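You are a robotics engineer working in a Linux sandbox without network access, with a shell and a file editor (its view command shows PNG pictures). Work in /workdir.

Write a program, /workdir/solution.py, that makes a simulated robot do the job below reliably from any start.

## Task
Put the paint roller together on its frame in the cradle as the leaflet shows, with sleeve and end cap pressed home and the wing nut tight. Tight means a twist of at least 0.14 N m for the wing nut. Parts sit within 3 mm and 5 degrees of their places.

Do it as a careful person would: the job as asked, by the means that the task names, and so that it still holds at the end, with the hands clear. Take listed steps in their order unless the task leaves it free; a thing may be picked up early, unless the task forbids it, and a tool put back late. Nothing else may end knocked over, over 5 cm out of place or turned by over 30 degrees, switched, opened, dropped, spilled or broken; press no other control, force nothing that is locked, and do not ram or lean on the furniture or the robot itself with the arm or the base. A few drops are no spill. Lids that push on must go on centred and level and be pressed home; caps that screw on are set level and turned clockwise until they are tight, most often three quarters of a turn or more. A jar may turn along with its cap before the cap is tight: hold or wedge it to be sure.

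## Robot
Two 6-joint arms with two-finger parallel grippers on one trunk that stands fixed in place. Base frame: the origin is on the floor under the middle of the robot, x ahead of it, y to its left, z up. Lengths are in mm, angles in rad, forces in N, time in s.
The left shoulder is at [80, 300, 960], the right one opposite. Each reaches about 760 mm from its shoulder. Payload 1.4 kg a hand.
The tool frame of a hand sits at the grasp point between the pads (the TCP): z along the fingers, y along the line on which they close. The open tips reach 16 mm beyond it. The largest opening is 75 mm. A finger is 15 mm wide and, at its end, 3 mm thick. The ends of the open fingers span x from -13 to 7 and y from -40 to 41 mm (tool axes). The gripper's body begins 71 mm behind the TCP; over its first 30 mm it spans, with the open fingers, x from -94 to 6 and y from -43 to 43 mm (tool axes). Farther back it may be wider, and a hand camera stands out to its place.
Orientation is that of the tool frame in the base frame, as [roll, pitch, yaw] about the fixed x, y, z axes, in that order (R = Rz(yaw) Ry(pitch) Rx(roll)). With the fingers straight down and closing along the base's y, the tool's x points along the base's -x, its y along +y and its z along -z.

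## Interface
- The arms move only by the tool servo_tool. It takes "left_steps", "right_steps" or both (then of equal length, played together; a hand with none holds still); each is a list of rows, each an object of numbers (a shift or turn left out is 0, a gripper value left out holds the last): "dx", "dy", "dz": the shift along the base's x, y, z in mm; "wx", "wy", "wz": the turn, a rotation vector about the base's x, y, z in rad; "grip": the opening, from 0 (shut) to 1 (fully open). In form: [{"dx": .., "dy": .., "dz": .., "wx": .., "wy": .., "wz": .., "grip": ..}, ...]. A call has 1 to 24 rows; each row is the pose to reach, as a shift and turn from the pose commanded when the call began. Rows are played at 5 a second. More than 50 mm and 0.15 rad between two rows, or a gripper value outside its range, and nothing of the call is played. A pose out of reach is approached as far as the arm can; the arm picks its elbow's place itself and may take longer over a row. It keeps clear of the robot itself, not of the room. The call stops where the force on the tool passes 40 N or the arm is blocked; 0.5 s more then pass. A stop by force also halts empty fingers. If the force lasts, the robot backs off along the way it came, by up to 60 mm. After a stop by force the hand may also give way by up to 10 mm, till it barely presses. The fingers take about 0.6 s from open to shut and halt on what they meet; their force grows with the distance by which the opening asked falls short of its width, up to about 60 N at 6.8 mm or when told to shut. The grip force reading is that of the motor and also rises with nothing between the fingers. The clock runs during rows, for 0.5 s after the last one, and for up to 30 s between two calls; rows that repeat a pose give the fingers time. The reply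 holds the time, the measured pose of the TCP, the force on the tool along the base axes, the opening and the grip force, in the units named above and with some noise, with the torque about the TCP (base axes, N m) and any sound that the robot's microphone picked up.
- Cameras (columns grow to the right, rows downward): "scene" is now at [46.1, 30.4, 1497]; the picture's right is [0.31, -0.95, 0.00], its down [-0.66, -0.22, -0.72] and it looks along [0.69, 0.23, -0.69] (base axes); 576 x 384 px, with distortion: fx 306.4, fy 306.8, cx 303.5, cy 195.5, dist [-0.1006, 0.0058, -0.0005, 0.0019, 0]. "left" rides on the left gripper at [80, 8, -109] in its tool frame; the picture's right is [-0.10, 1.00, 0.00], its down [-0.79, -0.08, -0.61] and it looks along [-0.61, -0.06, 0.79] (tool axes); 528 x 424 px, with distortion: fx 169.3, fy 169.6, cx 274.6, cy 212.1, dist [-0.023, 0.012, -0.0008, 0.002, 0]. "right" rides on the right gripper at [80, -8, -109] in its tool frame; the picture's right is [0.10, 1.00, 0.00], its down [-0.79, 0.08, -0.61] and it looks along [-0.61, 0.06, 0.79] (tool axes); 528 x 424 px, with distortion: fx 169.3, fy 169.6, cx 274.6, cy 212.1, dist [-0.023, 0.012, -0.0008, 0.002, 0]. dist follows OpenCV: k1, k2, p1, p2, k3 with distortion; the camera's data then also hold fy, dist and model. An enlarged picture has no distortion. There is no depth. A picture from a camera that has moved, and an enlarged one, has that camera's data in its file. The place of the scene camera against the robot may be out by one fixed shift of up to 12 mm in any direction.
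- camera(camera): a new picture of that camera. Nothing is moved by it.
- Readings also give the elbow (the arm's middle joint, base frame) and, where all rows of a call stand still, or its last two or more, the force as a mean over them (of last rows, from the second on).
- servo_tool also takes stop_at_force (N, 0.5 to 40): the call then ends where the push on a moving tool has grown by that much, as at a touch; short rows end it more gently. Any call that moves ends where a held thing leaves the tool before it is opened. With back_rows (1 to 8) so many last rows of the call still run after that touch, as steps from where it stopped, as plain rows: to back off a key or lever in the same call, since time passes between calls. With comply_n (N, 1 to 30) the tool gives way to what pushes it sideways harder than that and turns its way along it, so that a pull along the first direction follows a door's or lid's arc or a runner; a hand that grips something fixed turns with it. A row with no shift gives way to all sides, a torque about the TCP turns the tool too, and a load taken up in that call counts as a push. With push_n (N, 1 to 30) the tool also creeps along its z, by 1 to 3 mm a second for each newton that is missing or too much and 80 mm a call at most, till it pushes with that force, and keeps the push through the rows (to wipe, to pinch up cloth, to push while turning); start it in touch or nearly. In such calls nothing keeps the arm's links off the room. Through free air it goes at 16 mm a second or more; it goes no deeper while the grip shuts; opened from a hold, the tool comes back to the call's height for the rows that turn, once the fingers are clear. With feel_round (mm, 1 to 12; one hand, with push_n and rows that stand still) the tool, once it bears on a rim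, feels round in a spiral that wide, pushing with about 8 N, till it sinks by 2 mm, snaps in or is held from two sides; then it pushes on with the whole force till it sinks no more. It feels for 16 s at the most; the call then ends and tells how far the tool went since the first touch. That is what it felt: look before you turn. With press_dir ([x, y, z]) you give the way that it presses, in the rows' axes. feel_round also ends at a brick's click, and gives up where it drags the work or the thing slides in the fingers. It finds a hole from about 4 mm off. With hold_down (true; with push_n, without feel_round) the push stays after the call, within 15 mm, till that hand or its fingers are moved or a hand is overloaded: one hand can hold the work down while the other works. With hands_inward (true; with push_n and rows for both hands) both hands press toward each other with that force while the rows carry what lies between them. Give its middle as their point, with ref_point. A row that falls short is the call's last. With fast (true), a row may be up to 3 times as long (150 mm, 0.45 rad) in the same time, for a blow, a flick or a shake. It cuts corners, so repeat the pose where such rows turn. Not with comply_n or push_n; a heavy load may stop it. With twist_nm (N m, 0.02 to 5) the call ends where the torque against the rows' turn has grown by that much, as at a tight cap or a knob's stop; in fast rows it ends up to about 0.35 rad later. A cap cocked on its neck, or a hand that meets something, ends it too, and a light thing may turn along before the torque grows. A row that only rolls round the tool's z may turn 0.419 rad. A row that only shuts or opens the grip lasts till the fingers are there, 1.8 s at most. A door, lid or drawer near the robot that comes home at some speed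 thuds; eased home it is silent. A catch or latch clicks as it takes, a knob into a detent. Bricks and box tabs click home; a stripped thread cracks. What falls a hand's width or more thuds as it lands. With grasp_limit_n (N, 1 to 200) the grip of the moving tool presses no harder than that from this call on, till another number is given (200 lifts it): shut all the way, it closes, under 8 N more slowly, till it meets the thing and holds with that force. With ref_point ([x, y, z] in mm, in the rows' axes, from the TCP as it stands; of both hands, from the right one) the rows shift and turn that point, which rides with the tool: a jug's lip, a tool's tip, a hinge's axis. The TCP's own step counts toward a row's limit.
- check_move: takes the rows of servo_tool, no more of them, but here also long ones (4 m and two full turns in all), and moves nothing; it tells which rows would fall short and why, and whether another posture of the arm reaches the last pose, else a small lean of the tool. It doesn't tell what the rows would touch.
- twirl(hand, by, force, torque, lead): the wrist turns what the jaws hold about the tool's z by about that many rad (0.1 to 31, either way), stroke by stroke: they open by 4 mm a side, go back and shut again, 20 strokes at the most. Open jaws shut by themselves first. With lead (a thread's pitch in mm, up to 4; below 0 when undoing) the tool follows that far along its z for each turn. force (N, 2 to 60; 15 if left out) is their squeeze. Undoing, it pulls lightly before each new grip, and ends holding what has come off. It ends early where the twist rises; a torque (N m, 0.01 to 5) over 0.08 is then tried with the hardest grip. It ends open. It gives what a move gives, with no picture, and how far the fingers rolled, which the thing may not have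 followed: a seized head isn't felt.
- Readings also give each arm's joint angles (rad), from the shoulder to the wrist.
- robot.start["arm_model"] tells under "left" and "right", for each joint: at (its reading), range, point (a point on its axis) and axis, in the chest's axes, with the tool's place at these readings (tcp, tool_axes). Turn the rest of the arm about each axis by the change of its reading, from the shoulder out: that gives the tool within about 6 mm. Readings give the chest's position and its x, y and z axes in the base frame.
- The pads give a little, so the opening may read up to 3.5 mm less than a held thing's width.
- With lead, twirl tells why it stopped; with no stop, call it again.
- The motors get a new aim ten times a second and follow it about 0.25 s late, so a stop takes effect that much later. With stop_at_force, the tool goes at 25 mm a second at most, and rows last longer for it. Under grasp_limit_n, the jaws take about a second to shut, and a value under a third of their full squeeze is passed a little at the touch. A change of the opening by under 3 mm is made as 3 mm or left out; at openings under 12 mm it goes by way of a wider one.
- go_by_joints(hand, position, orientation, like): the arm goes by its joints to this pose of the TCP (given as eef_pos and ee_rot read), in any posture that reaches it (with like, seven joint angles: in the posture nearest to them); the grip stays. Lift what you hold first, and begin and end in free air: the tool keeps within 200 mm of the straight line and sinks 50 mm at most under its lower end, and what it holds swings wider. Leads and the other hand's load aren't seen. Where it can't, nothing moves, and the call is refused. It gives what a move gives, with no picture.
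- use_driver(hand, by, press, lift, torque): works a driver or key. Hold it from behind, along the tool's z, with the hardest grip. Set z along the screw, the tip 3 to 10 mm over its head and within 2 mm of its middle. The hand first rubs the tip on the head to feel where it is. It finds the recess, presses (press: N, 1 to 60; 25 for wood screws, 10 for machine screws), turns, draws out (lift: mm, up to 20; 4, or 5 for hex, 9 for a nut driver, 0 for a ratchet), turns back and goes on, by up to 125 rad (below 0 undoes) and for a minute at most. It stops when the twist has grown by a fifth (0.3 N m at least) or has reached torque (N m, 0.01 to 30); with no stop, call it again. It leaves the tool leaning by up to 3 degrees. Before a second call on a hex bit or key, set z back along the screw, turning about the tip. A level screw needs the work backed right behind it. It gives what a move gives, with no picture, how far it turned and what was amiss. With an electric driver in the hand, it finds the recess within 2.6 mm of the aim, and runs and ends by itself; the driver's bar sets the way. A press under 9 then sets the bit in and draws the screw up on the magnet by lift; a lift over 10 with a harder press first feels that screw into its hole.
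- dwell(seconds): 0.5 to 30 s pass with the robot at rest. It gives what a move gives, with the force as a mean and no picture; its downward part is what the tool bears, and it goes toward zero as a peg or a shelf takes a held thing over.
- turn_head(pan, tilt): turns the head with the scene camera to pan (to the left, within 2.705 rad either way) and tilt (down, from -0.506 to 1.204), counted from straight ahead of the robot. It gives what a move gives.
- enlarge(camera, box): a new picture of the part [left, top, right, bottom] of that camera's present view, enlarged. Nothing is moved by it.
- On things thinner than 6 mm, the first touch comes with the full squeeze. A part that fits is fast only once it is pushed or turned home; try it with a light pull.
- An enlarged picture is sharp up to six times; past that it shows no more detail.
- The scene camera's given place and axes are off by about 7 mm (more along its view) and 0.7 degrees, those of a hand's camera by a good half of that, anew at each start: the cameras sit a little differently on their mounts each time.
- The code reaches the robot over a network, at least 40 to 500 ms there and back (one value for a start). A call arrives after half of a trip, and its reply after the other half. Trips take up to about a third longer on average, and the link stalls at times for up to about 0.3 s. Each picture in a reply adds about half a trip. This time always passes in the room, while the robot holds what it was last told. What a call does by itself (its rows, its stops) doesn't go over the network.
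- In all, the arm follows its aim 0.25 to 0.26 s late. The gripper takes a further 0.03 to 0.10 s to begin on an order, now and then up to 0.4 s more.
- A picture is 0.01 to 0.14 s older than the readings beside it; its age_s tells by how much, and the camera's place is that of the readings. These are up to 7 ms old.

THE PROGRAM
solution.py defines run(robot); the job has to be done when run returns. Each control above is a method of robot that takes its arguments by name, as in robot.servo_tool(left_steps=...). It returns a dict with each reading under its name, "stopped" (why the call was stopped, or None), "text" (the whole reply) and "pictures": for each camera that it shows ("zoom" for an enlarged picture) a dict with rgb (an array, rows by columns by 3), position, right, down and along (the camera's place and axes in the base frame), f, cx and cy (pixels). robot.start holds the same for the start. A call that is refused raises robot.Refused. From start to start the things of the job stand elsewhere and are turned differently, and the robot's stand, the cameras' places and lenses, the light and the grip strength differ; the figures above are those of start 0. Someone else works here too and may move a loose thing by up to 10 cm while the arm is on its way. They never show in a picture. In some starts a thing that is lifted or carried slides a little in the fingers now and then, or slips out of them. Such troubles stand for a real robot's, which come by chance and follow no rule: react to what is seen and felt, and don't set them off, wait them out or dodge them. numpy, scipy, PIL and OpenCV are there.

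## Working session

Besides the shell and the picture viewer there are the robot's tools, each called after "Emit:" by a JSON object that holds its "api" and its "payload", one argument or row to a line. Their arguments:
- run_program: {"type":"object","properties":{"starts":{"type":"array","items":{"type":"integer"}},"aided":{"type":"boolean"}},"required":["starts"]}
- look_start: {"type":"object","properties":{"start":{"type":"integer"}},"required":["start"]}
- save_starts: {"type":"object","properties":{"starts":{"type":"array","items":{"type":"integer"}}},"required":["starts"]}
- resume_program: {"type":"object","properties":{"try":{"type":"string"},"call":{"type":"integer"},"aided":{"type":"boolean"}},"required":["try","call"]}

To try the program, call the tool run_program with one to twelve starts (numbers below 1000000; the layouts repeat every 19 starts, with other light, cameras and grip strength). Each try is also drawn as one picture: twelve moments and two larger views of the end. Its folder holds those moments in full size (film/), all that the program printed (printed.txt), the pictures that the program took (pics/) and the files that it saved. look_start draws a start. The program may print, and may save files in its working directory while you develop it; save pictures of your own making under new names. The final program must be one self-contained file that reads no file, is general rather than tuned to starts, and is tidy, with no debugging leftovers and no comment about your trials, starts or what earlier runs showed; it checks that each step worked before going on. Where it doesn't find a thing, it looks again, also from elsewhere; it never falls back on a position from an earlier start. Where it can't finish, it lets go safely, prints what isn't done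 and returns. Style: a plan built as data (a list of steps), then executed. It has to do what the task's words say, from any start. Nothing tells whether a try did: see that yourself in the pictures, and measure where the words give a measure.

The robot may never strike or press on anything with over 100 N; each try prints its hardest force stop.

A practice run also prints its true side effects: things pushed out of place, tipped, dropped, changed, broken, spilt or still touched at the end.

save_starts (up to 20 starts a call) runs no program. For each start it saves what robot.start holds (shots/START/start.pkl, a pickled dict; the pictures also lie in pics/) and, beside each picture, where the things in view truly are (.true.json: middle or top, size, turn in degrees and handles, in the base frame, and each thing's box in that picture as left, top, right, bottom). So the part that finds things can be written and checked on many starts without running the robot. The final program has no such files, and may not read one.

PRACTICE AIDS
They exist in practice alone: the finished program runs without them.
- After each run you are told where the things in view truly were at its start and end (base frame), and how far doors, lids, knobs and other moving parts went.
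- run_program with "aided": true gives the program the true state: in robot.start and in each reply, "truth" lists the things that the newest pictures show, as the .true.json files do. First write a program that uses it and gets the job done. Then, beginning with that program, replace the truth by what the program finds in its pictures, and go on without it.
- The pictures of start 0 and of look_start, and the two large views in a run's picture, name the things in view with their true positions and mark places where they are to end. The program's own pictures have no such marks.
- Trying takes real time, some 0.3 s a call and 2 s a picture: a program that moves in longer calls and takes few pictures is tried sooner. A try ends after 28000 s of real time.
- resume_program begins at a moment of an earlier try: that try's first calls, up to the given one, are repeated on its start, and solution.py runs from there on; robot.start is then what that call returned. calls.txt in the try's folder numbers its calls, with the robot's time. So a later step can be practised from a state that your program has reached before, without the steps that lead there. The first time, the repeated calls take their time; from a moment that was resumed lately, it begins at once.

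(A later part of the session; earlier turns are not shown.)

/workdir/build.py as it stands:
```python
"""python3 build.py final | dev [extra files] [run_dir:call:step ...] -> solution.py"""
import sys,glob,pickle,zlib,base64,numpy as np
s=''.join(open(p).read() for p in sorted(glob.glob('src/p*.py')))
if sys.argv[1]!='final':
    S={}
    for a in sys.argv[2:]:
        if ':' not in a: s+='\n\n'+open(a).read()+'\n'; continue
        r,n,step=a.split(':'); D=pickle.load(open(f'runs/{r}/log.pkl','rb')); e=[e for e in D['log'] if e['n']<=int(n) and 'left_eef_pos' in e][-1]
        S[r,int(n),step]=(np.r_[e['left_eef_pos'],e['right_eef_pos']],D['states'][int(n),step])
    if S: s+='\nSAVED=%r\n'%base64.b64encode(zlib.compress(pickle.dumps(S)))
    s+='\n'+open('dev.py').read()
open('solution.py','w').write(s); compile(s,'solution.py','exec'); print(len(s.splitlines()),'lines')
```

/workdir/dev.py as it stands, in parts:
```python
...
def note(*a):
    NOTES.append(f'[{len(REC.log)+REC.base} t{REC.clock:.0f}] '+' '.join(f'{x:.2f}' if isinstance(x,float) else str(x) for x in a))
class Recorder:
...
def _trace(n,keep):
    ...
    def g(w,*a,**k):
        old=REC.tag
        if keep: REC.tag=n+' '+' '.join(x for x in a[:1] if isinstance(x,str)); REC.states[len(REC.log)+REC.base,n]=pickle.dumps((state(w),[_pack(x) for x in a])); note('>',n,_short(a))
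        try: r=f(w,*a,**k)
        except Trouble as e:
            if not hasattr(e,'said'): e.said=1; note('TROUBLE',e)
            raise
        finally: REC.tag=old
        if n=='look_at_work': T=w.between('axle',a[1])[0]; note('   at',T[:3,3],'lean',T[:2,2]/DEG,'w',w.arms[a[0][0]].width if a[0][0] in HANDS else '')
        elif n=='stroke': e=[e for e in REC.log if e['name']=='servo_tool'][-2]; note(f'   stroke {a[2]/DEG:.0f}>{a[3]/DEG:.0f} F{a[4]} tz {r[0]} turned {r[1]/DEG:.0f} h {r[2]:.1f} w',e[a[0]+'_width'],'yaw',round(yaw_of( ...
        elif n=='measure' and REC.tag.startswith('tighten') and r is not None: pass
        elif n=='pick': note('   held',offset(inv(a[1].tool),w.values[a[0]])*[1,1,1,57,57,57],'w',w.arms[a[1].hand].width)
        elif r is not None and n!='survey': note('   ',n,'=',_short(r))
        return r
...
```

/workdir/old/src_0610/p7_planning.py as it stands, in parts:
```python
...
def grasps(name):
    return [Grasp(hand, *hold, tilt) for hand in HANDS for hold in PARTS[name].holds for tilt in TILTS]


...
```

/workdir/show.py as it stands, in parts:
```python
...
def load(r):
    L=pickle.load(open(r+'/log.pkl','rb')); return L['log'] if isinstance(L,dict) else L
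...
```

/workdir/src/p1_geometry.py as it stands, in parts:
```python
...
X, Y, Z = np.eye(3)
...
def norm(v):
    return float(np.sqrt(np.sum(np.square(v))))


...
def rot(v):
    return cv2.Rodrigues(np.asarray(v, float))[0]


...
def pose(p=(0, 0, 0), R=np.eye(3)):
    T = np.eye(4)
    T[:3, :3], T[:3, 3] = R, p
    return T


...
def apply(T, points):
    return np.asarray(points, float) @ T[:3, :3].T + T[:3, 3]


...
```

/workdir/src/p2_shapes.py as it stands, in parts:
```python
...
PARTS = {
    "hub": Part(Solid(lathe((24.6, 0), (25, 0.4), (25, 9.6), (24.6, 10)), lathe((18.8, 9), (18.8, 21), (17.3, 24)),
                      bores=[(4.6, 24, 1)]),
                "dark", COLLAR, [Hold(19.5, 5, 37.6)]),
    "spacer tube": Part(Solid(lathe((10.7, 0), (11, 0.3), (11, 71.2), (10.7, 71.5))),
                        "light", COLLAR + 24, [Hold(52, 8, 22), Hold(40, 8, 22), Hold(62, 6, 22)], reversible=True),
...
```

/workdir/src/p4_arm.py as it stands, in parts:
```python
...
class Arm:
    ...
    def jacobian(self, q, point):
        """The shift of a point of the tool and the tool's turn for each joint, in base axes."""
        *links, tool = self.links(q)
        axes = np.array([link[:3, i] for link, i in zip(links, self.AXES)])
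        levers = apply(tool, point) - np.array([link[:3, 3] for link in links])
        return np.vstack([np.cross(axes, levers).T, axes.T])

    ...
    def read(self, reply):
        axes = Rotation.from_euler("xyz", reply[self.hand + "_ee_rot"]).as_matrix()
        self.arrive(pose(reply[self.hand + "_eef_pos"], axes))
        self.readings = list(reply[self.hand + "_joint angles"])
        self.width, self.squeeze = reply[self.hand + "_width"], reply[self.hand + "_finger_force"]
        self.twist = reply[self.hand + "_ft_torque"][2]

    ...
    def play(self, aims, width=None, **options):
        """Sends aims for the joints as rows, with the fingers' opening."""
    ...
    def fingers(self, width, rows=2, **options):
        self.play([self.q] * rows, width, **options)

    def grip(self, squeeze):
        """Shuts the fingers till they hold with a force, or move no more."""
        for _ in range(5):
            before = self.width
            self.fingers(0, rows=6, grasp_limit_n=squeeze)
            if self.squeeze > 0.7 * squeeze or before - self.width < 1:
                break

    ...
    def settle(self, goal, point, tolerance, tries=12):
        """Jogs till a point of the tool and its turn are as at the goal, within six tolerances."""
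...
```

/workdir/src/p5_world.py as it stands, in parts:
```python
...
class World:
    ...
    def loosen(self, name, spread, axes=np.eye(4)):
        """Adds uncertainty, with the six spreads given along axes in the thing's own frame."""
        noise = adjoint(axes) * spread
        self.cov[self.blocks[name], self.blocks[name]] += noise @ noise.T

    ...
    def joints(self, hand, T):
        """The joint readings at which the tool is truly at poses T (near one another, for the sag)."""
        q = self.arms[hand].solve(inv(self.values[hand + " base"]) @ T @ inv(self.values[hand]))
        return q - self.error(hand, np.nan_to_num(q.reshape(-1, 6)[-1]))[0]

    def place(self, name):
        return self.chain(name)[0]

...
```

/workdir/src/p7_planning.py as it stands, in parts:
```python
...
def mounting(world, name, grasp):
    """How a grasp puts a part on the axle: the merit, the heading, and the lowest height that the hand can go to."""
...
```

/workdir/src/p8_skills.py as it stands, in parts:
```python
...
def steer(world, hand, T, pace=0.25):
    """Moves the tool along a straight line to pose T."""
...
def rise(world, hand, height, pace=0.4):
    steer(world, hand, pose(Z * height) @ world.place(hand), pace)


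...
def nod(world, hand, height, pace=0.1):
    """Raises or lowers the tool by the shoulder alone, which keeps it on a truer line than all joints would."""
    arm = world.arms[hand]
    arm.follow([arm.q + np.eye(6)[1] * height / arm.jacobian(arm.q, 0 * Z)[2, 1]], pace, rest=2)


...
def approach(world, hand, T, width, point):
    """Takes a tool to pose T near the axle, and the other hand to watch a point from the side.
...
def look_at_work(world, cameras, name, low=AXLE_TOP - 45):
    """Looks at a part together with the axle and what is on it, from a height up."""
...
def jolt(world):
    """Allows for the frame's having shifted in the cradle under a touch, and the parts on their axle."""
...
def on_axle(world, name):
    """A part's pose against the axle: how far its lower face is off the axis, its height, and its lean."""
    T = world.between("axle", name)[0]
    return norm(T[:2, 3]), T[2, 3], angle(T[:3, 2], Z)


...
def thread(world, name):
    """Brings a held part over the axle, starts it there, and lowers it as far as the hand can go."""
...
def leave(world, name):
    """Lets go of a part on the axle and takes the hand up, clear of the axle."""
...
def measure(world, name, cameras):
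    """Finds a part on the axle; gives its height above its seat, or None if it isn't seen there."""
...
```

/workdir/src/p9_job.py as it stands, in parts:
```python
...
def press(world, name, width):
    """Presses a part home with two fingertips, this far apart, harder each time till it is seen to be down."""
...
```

```bash
cd /workdir; grep -h SOUND runs/024*/notes.txt | cut -c1-200 | sed 's/^\[[^]]*\]//' | sort | uniq -c; for s in 28 29 30 31 33 22 34; do echo == $s; awk '/> press \(end cap/{p=1} /> mount \(bush/{p=0} p' runs/024_start$s/notes.txt | grep -v ' at ' | cut -c1-150 | head -24; done
```

```text
      1  SOUND ['heard: thud, thud']
== 28
[228 t356] > press (end cap,24)
[253 t380]     measure = 0.25
[256 t382]     measure = 0.28
== 29
[370 t580] > press (end cap,24)
[387 t598]     measure = 1.33
[391 t603]     measure = 1.32
[395 t608]     measure = 1.34
[397 t612] STOP stopped in row 4 (left hand): the arm was blocked (hand on something outside); the commanded pose is now the measured one
[399 t612]     measure = 1.08
[403 t617]     measure = 1.46
== 30
[241 t354] > press (end cap,24)
[260 t371]     measure = 0.41
[263 t374]     measure = 0.42
== 31
[267 t427] > press (end cap,24)
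[292 t463]     measure = 1.41
[296 t468]     measure = 1.29
[300 t473]     measure = 1.42
[302 t477] STOP stopped in row 5 (left hand): the arm was blocked (hand on something outside); the commanded pose is now the measured one
[304 t477]     measure = 1.48
[308 t482]     measure = 1.53
[308 t482] TROUBLE the end cap isn't home
[308 t482] > recover ()
[312 t494] > press (end cap,24)
[329 t516]     measure = 1.52
[333 t521]     measure = 1.40
[337 t526]     measure = 1.38
[339 t531] STOP stopped in row 5 (left hand): the arm was blocked (hand on something outside); the commanded pose is now the measured one
[341 t531]     measure = 1.26
[345 t536]     measure = 1.53
[345 t536] TROUBLE the end cap isn't home
[345 t536] > recover ()
[349 t548] > press (end cap,24)
[361 t565]     measure = 1.27
[365 t570]     measure = 1.23
[369 t576]     measure = 1.27
[371 t580] STOP stopped in row 5 (left hand): the arm was blocked (hand on something outside); the commanded pose is now the measured one
[373 t580]     measure = 1.12
== 33
[370 t554] > press (end cap,24)
[385 t570]     measure = 1.51
[389 t574]     measure = 1.37
[391 t579] STOP stopped in row 5 (left hand): the arm was blocked (hand on something outside); the commanded pose is now the measured one
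[393 t579]     measure = 1.55
[395 t583] STOP stopped in row 4 (left hand): the arm was blocked (hand on something outside); the commanded pose is now the measured one
[397 t583]     measure = 1.44
[401 t588]     measure = 1.49
== 22
[383 t544] > press (end cap,24)
[406 t568]     measure = 1.43
[410 t574]     measure = 1.40
[412 t578] STOP stopped in row 5 (left hand): the arm was blocked (hand on something outside); the commanded pose is now the measured one
[414 t578]     measure = 1.43
[416 t583] STOP stopped in row 5 (left hand): the arm was blocked (hand on something outside); the commanded pose is now the measured one
[418 t583]     measure = 1.65
[419 t586] TROUBLE a place is out of the left arm's reach
[419 t586] > recover ()
[423 t597] > press (end cap,24)
[442 t620]     measure = 1.47
[446 t625]     measure = 1.31
[448 t629] STOP stopped in row 5 (left hand): the arm was blocked (hand on something outside); the commanded pose is now the measured one
[450 t629]     measure = 0.51
[453 t632]     measure = 1.46
== 34
[412 t571] > press (end cap,24)
[445 t607]     measure = 0.30
[448 t610]     measure = 0.43
```

```bash
cd /workdir && ls runs/024_start29 runs/024_start29/film; cat runs/024_start29/film/*.json 2>/dev/null | head -30; for s in 28 29 30 31 33 22 34 32 20 21; do echo == $s; awk '/> mount \(sleeve/{p=1} /> press \(end cap/{p=0} p' runs/024_start$s/notes.txt | grep -E -B1 'measure|> leave' | grep -v '^--' | cut -c1-100 | sed 's/^\[[^]]*\]//; s/  */ /g' | tr '\n' ';' | cut -c1-900; echo; done
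```

```text
runs/024_start29:
calls.txt
film
film.png
log.pkl
notes.txt
pics
printed.txt
solution.py

runs/024_start29/film:
00_0s.png
01_43s.png
02_87s.png
03_141s.png
04_201s.png
05_283s.png
06_401s.png
07_553s.png
08_723s.png
09_901s.png
10_1057s.png
11_1192s.png
== 28
 thread = (left,right); > leave (sleeve); measure = 9.93; at [-0.14 -0.24 72.87] lean [-2.87 -3.58] w 41.30; measure = 0.74; measure = 0.73; thread = (left,right); > leave (end cap); measure = 1.11;

== 29
 > pick (sleeve,l/60/68,T[647. 272. 768.]); STOP stopped in row 6 (left hand): the held thing left the tool; the commanded pose is no; TROUBLE stopped in row 6 (left hand): the held thing left the tool; the commanded pose is; thread = (left,right); > leave (sleeve); measure = 9.99; at [-0.38 -0.03 72.76] lean [-0.5 0.43] w 43.60; measure = 0.29; measure = 0.29; thread = (left,right); > leave (end cap); measure = 1.66;

== 30
 thread = (left,right); > leave (sleeve); measure = 9.96; at [-0.36 -0.29 72.85] lean [-1.41 1.56] w 41.90; measure = 0.87; measure = 0.66; thread = (left,right); > leave (end cap); measure = 1.25;

== 31
 thread = (left,right); > leave (sleeve); measure = 9.57; at [-0.11 0.07 72.86] lean [-0.53 0.14] w 43.40; measure = 0.79; measure = 0.76; thread = (right,left); > leave (end cap); measure = 1.89;

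== 33
 thread = (left,right); > leave (sleeve); measure = 9.94; at [-0.22 -0.09 72.52] lean [ 0.78 -0.97] w 42.90; measure = -0.26; measure = 0.21; thread = (left,right); > leave (end cap); measure = 1.49;

== 22
 thread = (left,right); > leave (sleeve); measure = 9.35; at [-0.13 -0.08 72.38] lean [0.89 0.46] w 43.10; measure = 0.18; measure = -0.04; thread = (left,right); > leave (end cap); measure = 1.51;

== 34
 thread = (left,right); > leave (sleeve); measure = 9.90; at [-0.17 0. 72.7 ] lean [ 0.63 -0.68] w 42.10; measure = -0.00; measure = 0.35; thread = (right,left); > leave (end cap); measure = 0.19;

== 32
 thread = (left,right); > leave (sleeve); measure = 9.73; at [-0.09 0.14 72.84] lean [3.15 0.62] w 42.10; measure = -0.01; measure = 0.31; thread = (right,left); > leave (end cap); measure = 1.52;

== 20
 thread = (left,right); > leave (sleeve); measure = 9.98; at [-0.2 0.25 72.71] lean [-1.71 3.85] w 43.40; measure = 5.13; measure = 2.03; STOP stopped in row 5 (left hand): the arm was blocked (hand on something outside); the c; measure = 0.86; measure = 75.15; unseen stack right; measure = 0.61; measure = 1.63; at [-0.93 0.26 64.02] lean [-2.36 0.99] w 43.40; measure = -0.06; unseen stack left; measure = -0.06; thread = (left,right); > leave (end cap); measure = 0.31;

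== 21
 thread = (left,right); > leave (sleeve); measure = 9.34; at [-0.21 0.15 72.71] lean [ 1.05 -0.06] w 42.00; measure = -0.02; measure = 0.14; thread = (right,left); > leave (end cap); measure = 0.70;
```

View /workdir/runs/024_start29/film.png

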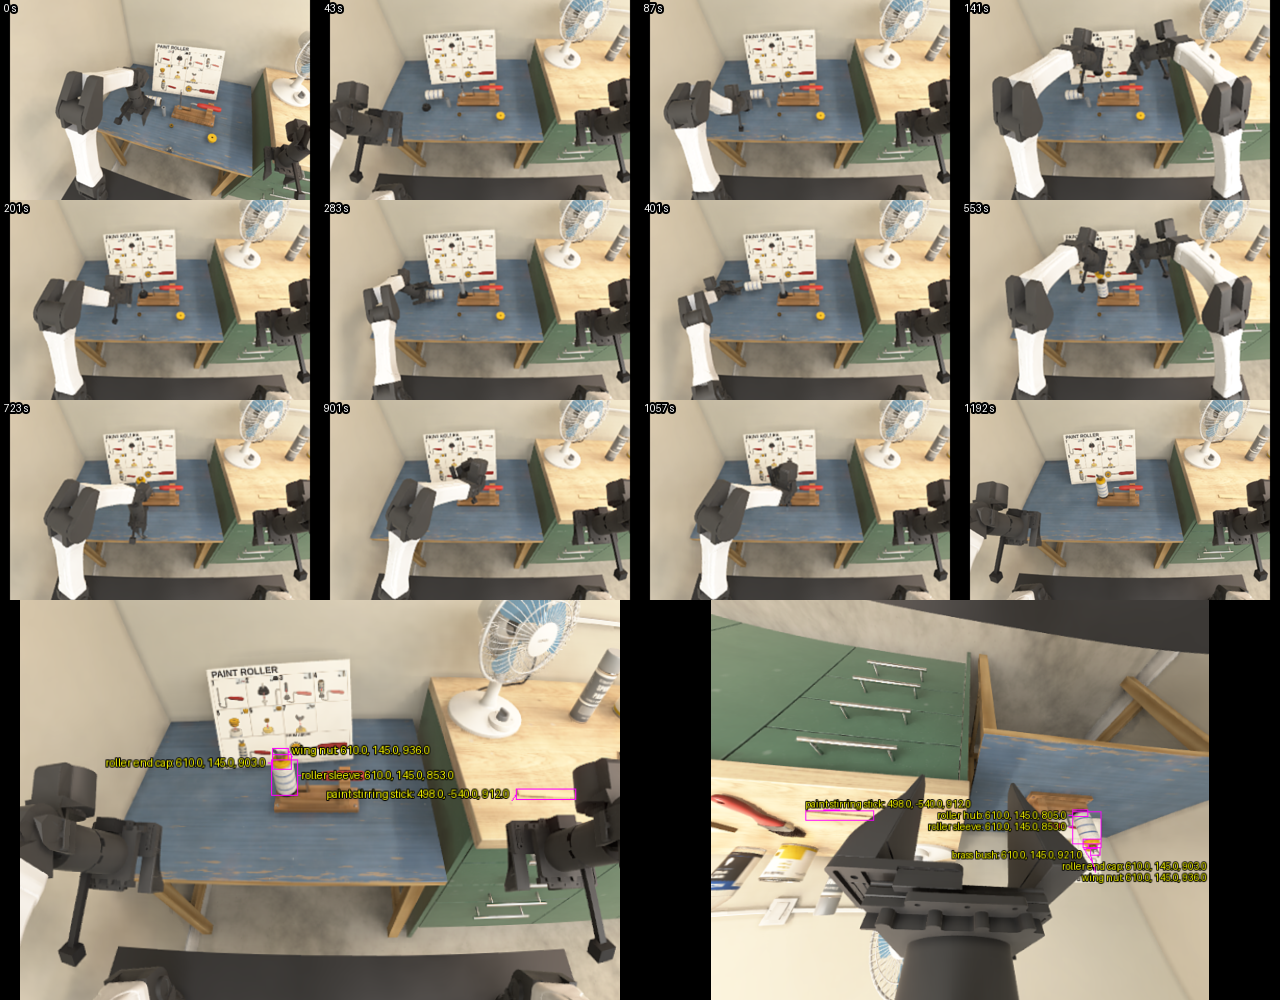

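```bash
cd /workdir && for s in 28 30 34 21 29 31 33 22; do echo == $s; awk '/> thread \(end cap/{p=1} /> mount \(bush/{p=0} p' runs/024_start$s/notes.txt | grep -E ' at |leave|measure|press' | sed 's/^\[\([0-9]*\)[^]]*\]/\1/; s/  */ /g' | tail -n +3 | head -9 | tr '\n' ';' | cut -c1-700; echo; done
```

```text
== 28
206 at [ 0.22 1.16 199.11] lean [-0.85 -0.28] w 43.50;209 at [ 0.03 -0.33 199.18] lean [-0.97 0.21] w 43.50;220 at [ 0.08 -0.24 198.56] lean [-0.75 0.24] w 43.20;223 at [ -0.45 0.03 179.95] lean [ 1.13 -0.12] w 43.20;224 > leave (end cap);228 measure = 1.11;228 > press (end cap,24);233 at [ -0.16 -0.05 149.58] lean [-0.56 -0.03] w 36.50;236 at [ -0.16 -0.03 149.54] lean [-0.54 -0.1 ] w 23.50;

== 30
230 at [ -0.06 -0.74 199.26] lean [0.27 0.78] w 44.60;233 at [ 0.13 -0.25 198.05] lean [0.2 0.44] w 44.60;236 at [ -0.32 0.03 181.99] lean [ 1.76 -0.39] w 44.60;237 > leave (end cap);241 measure = 1.25;241 > press (end cap,24);246 at [ -0.11 0.11 149.85] lean [-0.59 -0.04] w 28.40;249 at [ -0.12 0.14 149.87] lean [-0.53 -0.09] w 24.40;253 at [ -0.13 0.14 149.88] lean [-0.48 -0.08] w 24.40;

== 34
322 at [ 0.23 -3.54 194.36] lean [-0.69 0.49] w 43.70;336 at [ -0.57 0.89 198.33] lean [-1.05 -0.68] w 43.70;350 at [ -2.13 -0.42 197.06] lean [-0.69 -0.58] w 43.70;364 at [ -1.97 1.09 200.56] lean [-1.24 -1.34] w 43.70;378 at [ -0.11 -1.65 197.83] lean [-1.25 -0.76] w 43.70;392 at [ -1.24 -1.54 198.85] lean [-1.72 -1.21] w 43.70;407 at [ -0.88 0.72 179.02] lean [ 0.57 -0.31] w 43.70;408 > leave (end cap);412 measure = 0.19;

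== 21
240 at [ 1.3 -0.36 198.56] lean [-0.24 0.21] w 42.90;246 at [ 0.21 -0.62 198.21] lean [0.07 0.19] w 42.90;249 at [ -0.33 -0.41 180.93] lean [1.78 1.13] w 42.90;250 > leave (end cap);254 measure = 0.70;254 > press (end cap,24);260 at [ -0.09 0.12 148.89] lean [-0.22 0.2 ] w 27.80;263 at [ -0.11 0.15 148.85] lean [-0.18 0.13] w 24.90;277 at [ -0.12 0.14 148.85] lean [-0.14 0.13] w 24.90;

== 29
349 at [ 0.18 -0.74 198.43] lean [-0.25 0.51] w 43.20;359 at [ 0.17 0.97 196.6 ] lean [-0.52 0.28] w 43.20;362 at [ -0.23 0.15 196.6 ] lean [-0.34 0.51] w 43.20;365 at [ -0.06 0.29 181.83] lean [ 1.17 -0.18] w 43.20;366 > leave (end cap);370 measure = 1.66;370 > press (end cap,24);375 at [ 0.37 0.17 150.14] lean [-0.13 -0.1 ] w 32.40;378 at [ 0.36 0.16 150.15] lean [-0.1 -0.14] w 24.20;

== 31
255 at [ 2.19 -1.07 198.81] lean [-0.64 0.01] w 44.80;259 at [ 0.35 0.27 198.18] lean [-0.35 -0.24] w 44.80;262 at [ -0.24 -0.11 185.56] lean [0.27 0.16] w 44.80;263 > leave (end cap);267 measure = 1.89;267 > press (end cap,24);273 at [ -0.12 0.03 150.63] lean [-0.19 0.36] w 33.00;276 at [ -0.08 0.05 150.58] lean [-0.3 0.3] w 24.10;285 at [ -0.07 0.06 150.55] lean [-0.31 0.27] w 24.10;

== 33
358 at [ -0.3 1.36 196.51] lean [-0.19 -0.56] w 43.20;362 at [ 0.06 -0.13 198.41] lean [-0.29 -0.16] w 43.20;365 at [ -0.6 0.2 184.23] lean [ 1.06 -1.2 ] w 43.20;366 > leave (end cap);370 measure = 1.49;370 > press (end cap,24);375 at [ -0.03 0.02 150.12] lean [-0.42 0.08] w 36.10;378 at [ -0.04 0.03 150.13] lean [-0.39 0.06] w 24.20;381 at [ -0.05 0.03 150.12] lean [-0.35 0.04] w 24.20;

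== 22
293 at [ -0.12 -2.83 199.03] lean [-0.95 0.83] w 44.40;307 at [ -1.06 0.46 196.71] lean [-0.75 0.06] w 44.40;321 at [ -1.38 -0.28 196.4 ] lean [-0.74 0.31] w 44.40;335 at [ -0.57 -1.13 196.06] lean [-0.99 0.23] w 44.40;349 at [ -0.98 -0.76 197.02] lean [-0.84 0.34] w 44.40;363 at [ -0.35 -0.37 196.78] lean [-0.92 0.36] w 44.40;378 at [ -0.29 -0.38 181.24] lean [ 0.3 -0.11] w 44.40;379 > leave (end cap);383 measure = 1.51;
```

```bash
cd /workdir && cat > x8.py <<'E'
def resumed(world,*a):
    n='end cap'; g=world.grasps[n]; hand=g.hand; arm=world.arms[hand]
    def M(t,cams):
        z=world.place(hand)[2,3]; e=[e for e in REC.log if e['name']=='servo_tool'][-1]
        note('###',t,'cap',measure(world,n,cams),'sleeve',measure(world,'sleeve',cams),'hub',measure(world,'hub',cams[1:]),'handz',z,'F',e[hand+'_force'],'w',arm.width)
    def take():
        _,heading,low=mounting(world,n,g)
        goal=lambda h: world.place('axle')@pose(Z*(world.values[n][2,3]+h),rot(Z*heading))@g.tool
        cams=approach(world,hand,goal(55),64,apply(world.place('axle'),Z*170))
        M('before',cams); steer(world,hand,goal(8))
        for _ in range(2):
            look_at_work(world,cams,n); arm.settle(world.joints(hand,goal(2)),11*Z,[1,1,1,.02,.02,.05])
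        arm.grip(25); M('gripped',cams); return cams
    def N(h):
        try: nod(world,hand,h)
        except Stopped: pass
    cams=take()
    for h in (5,5,6): N(h); M('up',cams)
    for h in (-5,-4,-4,-4,-4): N(h); M('down',cams)
    arm.fingers(62,rows=3); M('open',cams); rise(world,hand,55); M('away',cams)
    try: press(world,n,24)
    except Trouble: pass
    cams=take()
    for h in (5,5): N(h); M('up',cams)
    N(-10); arm.fingers(62,rows=3); rise(world,hand,55); M('away',cams)
E
sed -i "s/elif n=='measure' and REC.tag.startswith('tighten') and r is not None: pass/elif n=='measure' and (REC.tag.startswith('tighten') or not REC.tag) and r is not None: pass/" dev.py
python3 build.py dev x8.py 024_start30:241:press 024_start31:267:press
```

```text
2012 lines
```

Emit:
{"api": "resume_program", "payload": {
  "try": "024_start30",
  "call": 241
}}

```text
start 30: the program ran to its end; ended at 460 s after 144 calls; force stops 0; side effects: none; picture: runs/025_start30/film.png
truly, at the start (base frame, mm): roller hub middle [445.0, 103.0, 752.0], turned -52.0 degrees; spacer tube middle [577.0, 375.0, 776.0], turned -83.0 degrees; brass bush middle [524.0, 163.0, 744.0], turned 123.0 degrees; roller sleeve middle [552.0, 260.0, 768.0], turned -21.0 degrees; roller end cap middle [439.0, -41.0, 753.0], turned 114.0 degrees; wing nut middle [529.0, -67.0, 749.0], turned -1.0 degrees; paint stirring stick middle [498.0, -590.0, 912.0], turned -93.0 degrees; roller frame middle [610.0, -7.0, 846.0], turned -90.0 degrees
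truly, at the end (base frame, mm): roller hub middle [610.0, 95.0, 805.0], turned -54.0 degrees; spacer tube middle [610.0, 95.0, 853.0], turned -113.0 degrees; brass bush middle [524.0, 163.0, 744.0], turned 123.0 degrees; roller sleeve middle [610.0, 95.0, 853.0], turned 159.0 degrees; roller end cap middle [610.0, 95.0, 902.0], turned 135.0 degrees; wing nut middle [529.0, -67.0, 749.0], turned -1.0 degrees; roller frame middle [610.0, -7.0, 846.0], turned -90.0 degrees; paint roller leaflet middle [849.0, 44.0, 873.0], turned -95.0 degrees
calls 144 pics 106 clock 457.3 real 212
```

Emit:
{"api": "resume_program", "payload": {
  "try": "024_start31",
  "call": 267
}}

```text
start 31: the program ran to its end; ended at 604 s after 169 calls; force stops 0; side effects: none; picture: runs/026_start31/film.png
truly, at the start (base frame, mm): roller hub middle [543.0, 191.0, 752.0], turned 159.0 degrees; spacer tube middle [405.0, -122.0, 776.0], turned -15.0 degrees; brass bush middle [584.0, 55.0, 744.0], turned -179.0 degrees; roller sleeve middle [347.0, 230.0, 768.0], turned 1.0 degrees; roller end cap middle [379.0, 57.0, 753.0], turned -82.0 degrees; wing nut middle [358.0, 136.0, 749.0], turned 97.0 degrees; roller frame middle [510.0, -7.0, 846.0], turned -90.0 degrees; paint stirring stick middle [398.0, -590.0, 912.0], turned -93.0 degrees; paint roller leaflet middle [737.0, 64.0, 873.0], turned -83.0 degrees; desk fan speed dial middle [637.0, -492.0, 957.0], turned to 0.0 degrees (shut 0.0, open 120.0); top left paint counter drawer middle [526.0, -610.0, 779.0], slid to 0.0 (shut 0.0, open 475.0)
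truly, at the end (base frame, mm): roller hub middle [510.0, 95.0, 805.0], turned 138.0 degrees; spacer tube middle [510.0, 95.0, 853.0], turned -5.0 degrees; brass bush middle [584.0, 55.0, 744.0], turned -179.0 degrees; roller sleeve middle [510.0, 95.0, 853.0], turned 158.0 degrees; roller end cap middle [510.0, 95.0, 902.0], turned -88.0 degrees; wing nut middle [358.0, 136.0, 749.0], turned 97.0 degrees; roller frame middle [510.0, -7.0, 846.0], turned -90.0 degrees; paint roller leaflet middle [737.0, 64.0, 873.0], turned -83.0 degrees
truly, parts that move: desk fan speed dial turns from 0 (shut) to 120 (open) degrees: 0 at the start, 0 to 0 on the way, 0 at the end; top left paint counter drawer slides from 0 (shut) to 475 (open) mm: 0 at the start, 0 to 0 on the way, 0 at the end
calls 169 pics 106 clock 601.4 real 278
```

```bash
cd /workdir && for r in 025_start30 026_start31; do echo == $r; grep -E '###|STOP|TROUBLE|measure|SOUND' runs/$r/notes.txt | cut -c1-140; done
```

```text
== 025_start30
[249 t358] ### before cap 1.28 sleeve 0.52 hub 0.28 handz 964.41 F [5.3, -1.8, 0.4] w 64.40
[263 t369] ### gripped cap 1.15 sleeve 0.23 hub -0.02 handz 921.53 F [0.4, 0.0, 0.8] w 44.60
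[269 t373] ### up cap 1.06 sleeve 114.16 hub 109.02 handz 922.23 F [-0.4, 0.3, -0.7] w 44.60
[275 t377] ### up cap 13.25 sleeve 0.26 hub -0.81 handz 922.34 F [1.7, -1.1, -0.9] w 44.60
[281 t381] ### up cap 1.54 sleeve 114.52 hub 109.07 handz 923.26 F [3.4, -1.2, 0.1] w 44.60
[287 t385] ### down cap 12.41 sleeve 0.28 hub -0.68 handz 921.72 F [1.2, -0.8, 0.2] w 44.60
[293 t388] ### down cap 0.59 sleeve -0.72 hub -0.79 handz 922.23 F [-0.2, 0.0, 1.2] w 44.60
[299 t392] ### down cap -0.10 sleeve -0.96 hub -0.89 handz 921.66 F [0.0, -0.1, 1.8] w 44.60
[305 t396] ### down cap -0.21 sleeve -0.92 hub -0.58 handz 921.67 F [-0.9, -0.5, 1.7] w 44.60
[311 t400] ### down cap 0.00 sleeve 112.82 hub 108.15 handz 921.75 F [-0.4, -0.1, 2.6] w 44.60
[317 t404] ### open cap None sleeve 0.12 hub -0.25 handz 922.15 F [1.1, -0.6, 0.5] w 61.70
[323 t408] ### away cap 1.05 sleeve 0.27 hub 0.39 handz 968.38 F [-0.3, 1.5, -1.4] w 61.70
[338 t423]     measure = 0.42
[341 t425]     measure = 0.28
[349 t429] ### before cap 0.38 sleeve -0.14 hub 0.51 handz 963.51 F [3.5, -2.6, 0.5] w 63.70
[365 t442] ### gripped cap 0.26 sleeve -0.42 hub 0.34 handz 921.03 F [-0.5, -1.0, 0.7] w 44.60
[371 t446] ### up cap 0.38 sleeve -0.55 hub 0.51 handz 921.51 F [1.4, -0.7, 0.0] w 44.60
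[377 t450] ### up cap 0.60 sleeve -0.68 hub 0.21 handz 921.55 F [-0.1, -0.5, -1.8] w 44.60
[385 t457] ### away cap 0.32 sleeve -0.25 hub 99.54 handz 964.33 F [-0.7, 0.3, -0.9] w 61.70
== 026_start31
[275 t431] ### before cap 1.94 sleeve 0.40 hub 0.33 handz 969.17 F [4.2, 3.5, 1.0] w 63.80
[310 t473] ### gripped cap 1.86 sleeve -0.18 hub 0.05 handz 924.02 F [0.8, 0.7, 0.8] w 45.10
[316 t478] ### up cap 1.70 sleeve -0.21 hub -0.04 handz 924.57 F [1.3, 0.8, -0.4] w 45.10
[322 t483] ### up cap 2.27 sleeve -0.09 hub 0.03 handz 924.55 F [1.4, 0.9, 0.0] w 45.10
[328 t488] ### up cap 2.71 sleeve 117.02 hub 114.24 handz 925.00 F [0.9, 0.6, -1.4] w 45.10
[334 t493] ### down cap 12.86 sleeve 0.06 hub 0.26 handz 922.73 F [-2.4, -4.0, 1.1] w 45.10
[340 t498] ### down cap 2.04 sleeve 115.95 hub 108.49 handz 924.08 F [-2.2, -3.1, 0.4] w 45.10
[346 t502] ### down cap None sleeve 0.22 hub 0.21 handz 923.84 F [-4.1, -4.4, -0.1] w 45.10
[352 t507] ### down cap 2.11 sleeve 116.07 hub 108.72 handz 924.41 F [-4.4, -4.5, -0.3] w 45.10
[358 t512] ### down cap 14.41 sleeve 0.11 hub -0.07 handz 923.78 F [-3.6, -3.3, 1.1] w 45.10
[364 t516] ### open cap 2.15 sleeve -0.08 hub 0.04 handz 924.15 F [0.1, -1.0, -0.8] w 61.90
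[370 t522] ### away cap 1.92 sleeve 0.27 hub 0.17 handz 979.60 F [-4.1, -2.9, -2.7] w 61.90
[390 t554]     measure = 0.43
[393 t558]     measure = 0.29
[402 t569] ### before cap 0.41 sleeve 0.24 hub 0.47 handz 976.44 F [-3.1, -3.4, -0.8] w 64.10
[416 t583] ### gripped cap 0.30 sleeve 113.98 hub 107.98 handz 922.09 F [-1.8, -1.4, -0.2] w 45.10
[422 t588] ### up cap None sleeve 0.00 hub 0.47 handz 922.61 F [-0.6, 0.2, -0.5] w 45.10
[428 t593] ### up cap 0.68 sleeve 114.48 hub 108.26 handz 923.17 F [-1.7, -1.4, -0.9] w 45.10
[436 t601] ### away cap 12.38 sleeve -0.53 hub 0.09 handz 979.16 F [-4.0, -3.5, -1.8] w 61.90
```

```bash
cd /workdir && cat > t20.py <<'E'
exec(open('lib.py').read())
r,a,b=sys.argv[1],int(sys.argv[2]),int(sys.argv[3])
for e in load('runs/'+r):
    if a<=e['n']<=b and e['name']=='servo_tool':
        h='left' if 'left_steps' in e['args'] else 'right'; st=e['args'][h+'_steps']; p=np.array([[s['dx'],s['dy'],s['dz']] for s in st])
        print(e['n'],h[0],len(st),'fast' if e['args'].get('fast') else '','far',p[np.argmax(np.linalg.norm(p,axis=1))].round(1),'pos',e[h+'_eef_pos'],'F',np.round(e[h+'_force'],1),'w',e[h+'_width'],(e['stopped'] or '')[:50])
E
python3 t20.py 024_start31 286 306; python3 t20.py 026_start31 383 393; python3 show.py 'runs/024_start31' '284,285,291,292,303,304' v/m1.png 3 0.9;  python3 show.py 'runs/026_start31' '385-390' v/m2.png 3 0.9
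```

```text
286 l 3  far [-2.1 -4.2  0.5] pos [509.0, 100.0, 935.2] F [-0.7  0.1 -0.2] w 24.1 
289 l 6  far [ -1.2   0.2 -17.2] pos [508.5, 100.1, 930.8] F [-3.   0.9  0.2] w 24.1 
290 l 6 fast far [-36.8  19.9 -54.9] pos [509.0, 100.6, 930.9] F [-2.9  1.3 -1.4] w 24.1 
293 l 5  far [ -1.1   1.5 -12. ] pos [508.3, 100.8, 930.8] F [-1.  -0.5  2.9] w 24.1 
294 l 6 fast far [-51.6  26.4 -74.4] pos [508.1, 99.4, 931.3] F [-1.6  1.2  0.7] w 24.1 
297 l 5  far [ -1.2  -1.2 -12.3] pos [508.0, 99.3, 930.9] F [-1.6  1.1  1.9] w 24.1 
298 l 6 fast far [-66.1  34.2 -91.4] pos [506.7, 99.0, 930.8] F [ 1.9 -1.5  3. ] w 24.1 
301 l 5  far [ -2.    0.1 -12.5] pos [507.0, 99.0, 930.6] F [-0.2 -0.3  2.7] w 24.1 
302 l 6 fast far [ -83.1   42.5 -107.2] pos [507.6, 100.6, 929.8] F [-0.5  0.4  6.6] w 24.1 stopped in row 5 (left hand): the arm was blocked 
305 l 5  far [ -0.7   0.2 -11.9] pos [508.0, 100.5, 930.1] F [-2.4  0.8  4.3] w 24.1 
306 l 5  far [-0.4  1.4 53.5] pos [502.2, 104.0, 966.8] F [-4.5  1.2 -2.6] w 24.1 
383 l 3  far [-6.3 -1.2 -7.2] pos [510.1, 98.1, 936.7] F [-0.8  0.1 -0.1] w 24.1 
384 l 3  far [-3.5  5.9 -7.9] pos [509.2, 99.2, 935.5] F [-1.7  0.8  0.1] w 24.1 
387 l 6  far [ -1.4   0.9 -17.9] pos [509.6, 98.9, 931.0] F [-3.3  1.8  0.6] w 24.1 
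388 l 6 fast far [-36.2  20.1 -55. ] pos [512.2, 98.9, 933.0] F [-4.5  2.4  0.2] w 24.1 
391 l 5  far [ 1.6  1.3 40.8] pos [511.2, 100.6, 975.8] F [-4.3  2.1 -2.8] w 24.1 
```

View /workdir/v/m1.png

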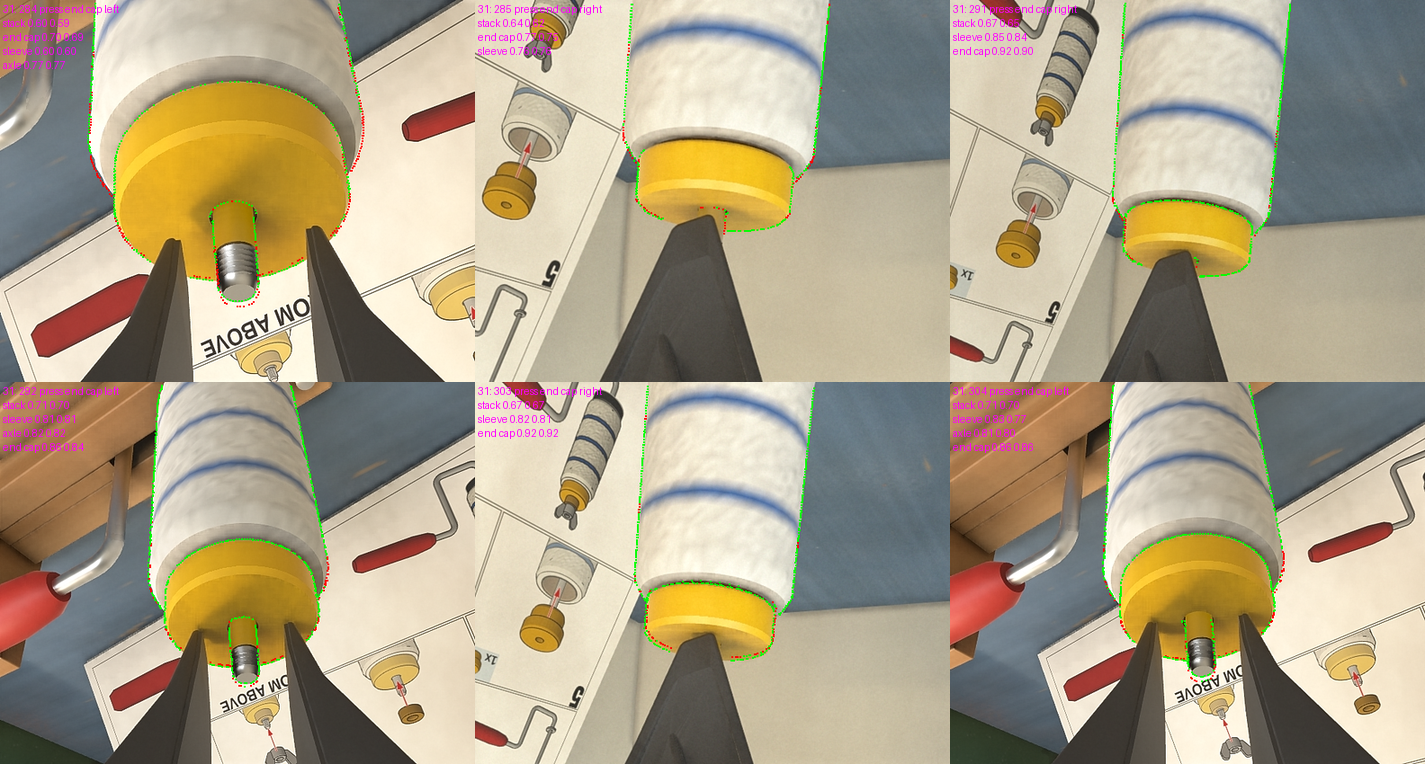

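```bash
cd /workdir && python3 -c "
import json;t=json.load(open('shots/4/pics/000_scene.true.json'));print(json.dumps(t)[:1800])"; cat runs/024_start30/printed.txt | tail -5; python3 - <<'E'
exec(open('/workdir/lib.py').read())
L=load('runs/024_start31')
for e in L:
    if e['n'] in (290,302): print(e['text'][:900]); print()
E
```

```text
{"time_s": 0.0, "things": [{"name": "roller hub", "centre": [407.0, 146.0, 752.0], "size": [50.0, 48.0, 24.0], "yaw": 66.0, "tilt": 0, "foot_top_z": [740.0, 764.0], "box": [313, 181, 332, 200]}, {"name": "spacer tube", "centre": [540.0, 285.0, 776.0], "size": [22.0, 21.0, 72.0], "yaw": -116.0, "tilt": 0, "foot_top_z": [740.0, 811.0], "box": [292, 118, 299, 141]}, {"name": "brass bush", "centre": [415.0, -44.0, 744.0], "size": [22.0, 21.0, 9.0], "yaw": -29.0, "tilt": 0, "foot_top_z": [740.0, 749.0], "box": [388, 211, 397, 220]}, {"name": "roller sleeve", "centre": [401.0, 276.0, 768.0], "size": [56.0, 56.0, 100.0], "yaw": -174.0, "tilt": 90, "foot_top_z": [740.0, 796.0], "box": [255, 155, 297, 185]}, {"name": "roller end cap", "centre": [388.0, -121.0, 753.0], "size": [46.0, 44.0, 26.0], "yaw": 49.0, "tilt": 0, "foot_top_z": [740.0, 766.0], "box": [411, 225, 431, 245]}, {"name": "wing nut", "centre": [460.0, -130.0, 749.0], "size": [40.0, 17.0, 21.0], "yaw": -175.0, "tilt": 90, "foot_top_z": [740.0, 757.0], "box": [425, 206, 435, 220]}, {"name": "roller frame", "centre": [560.0, 43.0, 846.0], "size": [226.0, 27.0, 176.0], "yaw": -90.0, "tilt": 0, "foot_top_z": [758.0, 934.0], "box": [342, 98, 433, 156]}, {"name": "paint stirring stick", "centre": [448.0, -540.0, 912.0], "size": [240.0, 20.0, 5.0], "yaw": -93.0, "tilt": 0, "foot_top_z": [910.0, 915.0], "box": [588, 228, 628, 256]}, {"name": "desk fan speed dial", "centre": [687.0, -442.0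, 957.0], "handles": [[687.0, -442.0, 956.0]], "moves": "turns", "axis": [0.0, 0.0, -1.0], "pivot": [687.0, -442.0, 946.0], "now": 0.0, "shut_open": [0.0, 120.0], "box": [606, 133, 616, 140]}, {"name": "top left paint counter drawer", "centre": [576.0, -560.0, 779.0], "handles": [[330.0, -560.0, 796.0]], "moves": "slides", "axis": [-1.0, 0
inspect: the bush is 9 mm off its place
inspect: the bush is 9 mm off its place
inspect: the bush is 9 mm off its place
The roller is assembled and its wing nut is tight.
calls 791 pics 237 clock 1138.0 real 1620
clock: 462.9
left_eef_pos: [509.0, 100.6, 930.9]
left_ee_rot: [-3.101, 0.349, 2.754]
left_force: [-2.9, 1.3, -1.4]
left_ft_torque: [0.0, -0.03, -0.01]
left_width: 24.1
left_finger_force: 0.0
left_joint angles: [0.405, 0.744, 0.0, 0.998, 1.051, 1.536, 0.016]
left_elbow: [243.0, 222.2, 1154.0]
right_eef_pos: [426.4, -36.5, 1007.2]
right_ee_rot: [-3.137, 1.074, -2.1]
right_force: [-1.7, -1.3, -0.2]
right_ft_torque: [-0.03, 0.02, -0.07]
right_width: 74.8
right_finger_force: 0.0
right_joint angles: [0.475, 0.049, 0.0, 1.997, 0.094, 1.084, -0.293]
right_elbow: [88.9, -285.0, 1224.0]
left joints allow a turn about the tool's z of: [2.094, -2.094]
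chest position: [-0.2, 0.2, 959.9]
chest axes: [[1.0, 0.0, 0.0], [0.0, 1.0, 0.0], [0.0, 0.0, 1.0]]
head pan, tilt: [0.002, 0.92]

clock: 477.4
left_eef_pos: [507.6, 100.6, 929.8]
left_ee_rot: [-3.103, 0.349, 2.75]
left_force: [-0.5, 0.4, 6.6]
left_ft_torque: [-0.05, 0.02, 0.03]
left_width: 24.1
left_finger_force: 0.1
left_joint angles: [0.407, 0.737, 0.0, 1.016, 1.04, 1.538, 0.016]
left_elbow: [241.0, 222.0, 1156.0]
right_eef_pos: [427.1, -36.1, 1008.0]
right_ee_rot: [-3.135, 1.075, -2.096]
right_force: [-0.5, -0.4, -0.4]
right_ft_torque: [0.01, 0.01, 0.01]
right_width: 74.8
right_finger_force: 0.1
right_joint angles: [0.476, 0.049, 0.0, 1.995, 0.094, 1.084, -0.293]
right_elbow: [88.9, -285.0, 1224.0]
left joints allow a turn about the tool's z of: [2.094, -2.094]
chest position: [-0.3, 0.2, 959.9]
chest axes: [[1.0, 0.0, 0.0001], [0.0, 1.0, 0.0], [-0.0001, 0.0, 1.0]]
head pan, tilt: [0.002, 0.92]
stops so far: 1
stopped in row 5 (left hand): the arm was blocked (hand on something outside); the commanded pose is no
```

```bash
cd /workdir && ls v | head -50; python3 show.py 'runs/024_start30' '230,231,233,234,235,236,239,240,245,246,258,259' v/m1.png 4 0.68 : nomarks
```

```text
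a.txt
all0.png
all1.png
m1.png
m2.png
m3.png
plane1.png
plane2.png
s.txt
```

View /workdir/v/m1.png

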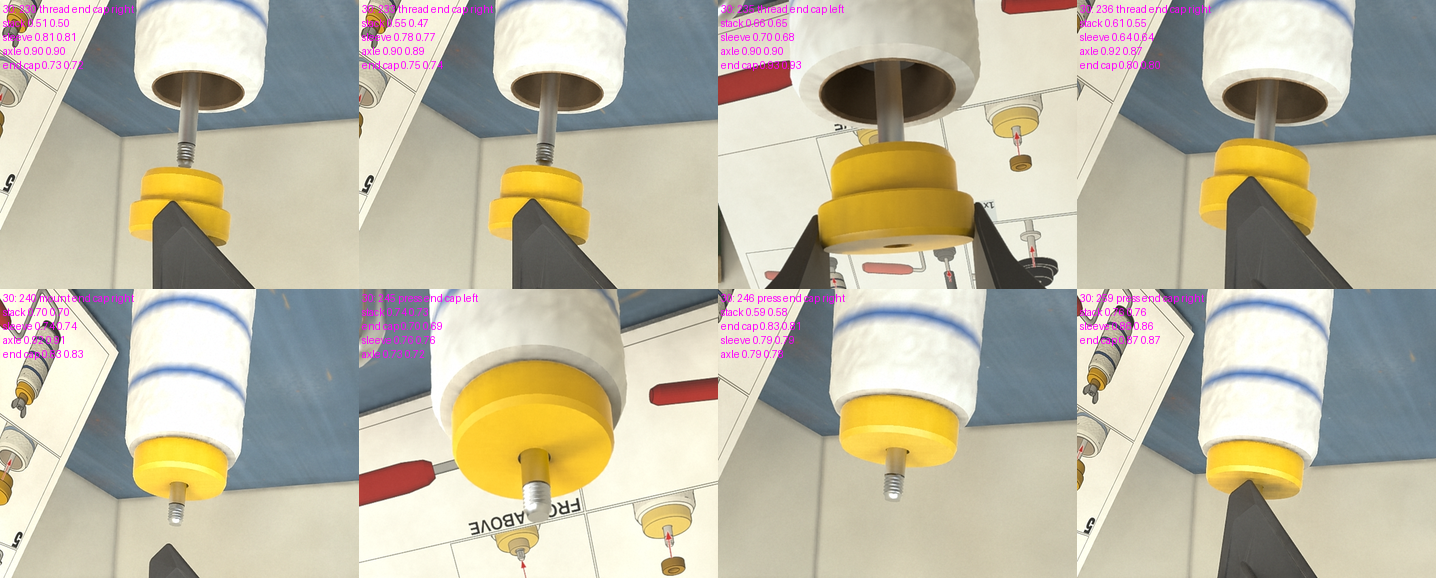

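```bash
cd /workdir && cat > x8.py <<'E'
def resumed(world,*a):
    n='end cap'; g=world.grasps[n]; hand=g.hand; arm=world.arms[hand]
    def M(t,cams):
        jolt(world); world.loosen(n,[0,0,3,0,0,0]); look_at_work(world,cams,n,120); e=[e for e in REC.log if e['name']=='servo_tool'][-1]
        note('###',t,'cap',on_axle(world,n)[1]-PARTS[n].seat,'sleeve',on_axle(world,'sleeve')[1]-PARTS['sleeve'].seat,'handz',world.place(hand)[2,3],'F',e[hand+'_force'],'w',arm.width)
    def take():
        _,heading,low=mounting(world,n,g)
        goal=lambda h: world.place('axle')@pose(Z*(world.values[n][2,3]+h),rot(Z*heading))@g.tool
        cams=approach(world,hand,goal(55),64,apply(world.place('axle'),Z*170))
        M('before',cams); steer(world,hand,goal(8))
        for _ in range(2):
            look_at_work(world,cams,n); arm.settle(world.joints(hand,goal(2)),11*Z,[1,1,1,.02,.02,.05])
        arm.grip(25); M('gripped',cams); return cams
    PARTS[n].snug=20
    cams=thread(world,n); M('threaded',cams)
    for h in (-8,-8,-8,-8,-10): nod(world,hand,h,0.05); M('down',cams)
    PARTS[n].snug=on_axle(world,n)[1]-PARTS[n].seat
    leave(world,n); M('left',cams)
    try: press(world,n,24)
    except Trouble: pass
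    cams=take()
    for f in (4,8,14):
        start=arm.q; lead=f*Z@arm.jacobian(start,11*Z)[:3]/arm.STIFFNESS; lead+=np.clip(10*lead,-.7*arm.FRICTION,.7*arm.FRICTION)
        try: arm.play(start+np.outer([.5,1,1],lead),fast=True)
        except Stopped: pass
        M(f'pull {f}',cams)
        if on_axle(world,n)[1]-PARTS[n].seat>3: break
        arm.play([start]*2)
    arm.fingers(62,rows=3); rise(world,hand,55); M('away',cams)
E
grep -h '> thread (end' runs/024_start3[013]/notes.txt
```

```text
[216 t327] > thread (end cap)
[234 t386] > thread (end cap)
[341 t520] > thread (end cap)
```

```bash
cd /workdir && python3 build.py dev x8.py 024_start30:216:thread 024_start31:234:thread 024_start33:341:thread
```

```text
2016 lines
```

Emit:
{"api": "resume_program", "payload": {
  "try": "024_start30",
  "call": 216
}}

```text
start 30: the program ran to its end; ended at 412 s after 87 calls; force stops 0; side effects: none; picture: runs/027_start30/film.png
truly, at the start (base frame, mm): roller hub middle [445.0, 103.0, 752.0], turned -52.0 degrees; spacer tube middle [577.0, 375.0, 776.0], turned -83.0 degrees; brass bush middle [524.0, 163.0, 744.0], turned 123.0 degrees; roller sleeve middle [552.0, 260.0, 768.0], turned -21.0 degrees; roller end cap middle [439.0, -41.0, 753.0], turned 114.0 degrees; wing nut middle [529.0, -67.0, 749.0], turned -1.0 degrees; paint stirring stick middle [498.0, -590.0, 912.0], turned -93.0 degrees; roller frame middle [610.0, -7.0, 846.0], turned -90.0 degrees
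truly, at the end (base frame, mm): roller hub middle [610.0, 94.0, 805.0], turned -55.0 degrees; spacer tube middle [610.0, 95.0, 853.0], turned -114.0 degrees; brass bush middle [524.0, 163.0, 744.0], turned 123.0 degrees; roller sleeve middle [610.0, 94.0, 853.0], turned 158.0 degrees; roller end cap middle [611.0, 95.0, 902.0], turned 133.0 degrees; wing nut middle [529.0, -67.0, 749.0], turned -1.0 degrees; roller frame middle [610.0, -7.0, 846.0], turned -90.0 degrees; paint roller leaflet middle [849.0, 44.0, 873.0], turned -95.0 degrees
calls 87 pics 47 clock 411.4 real 153
```

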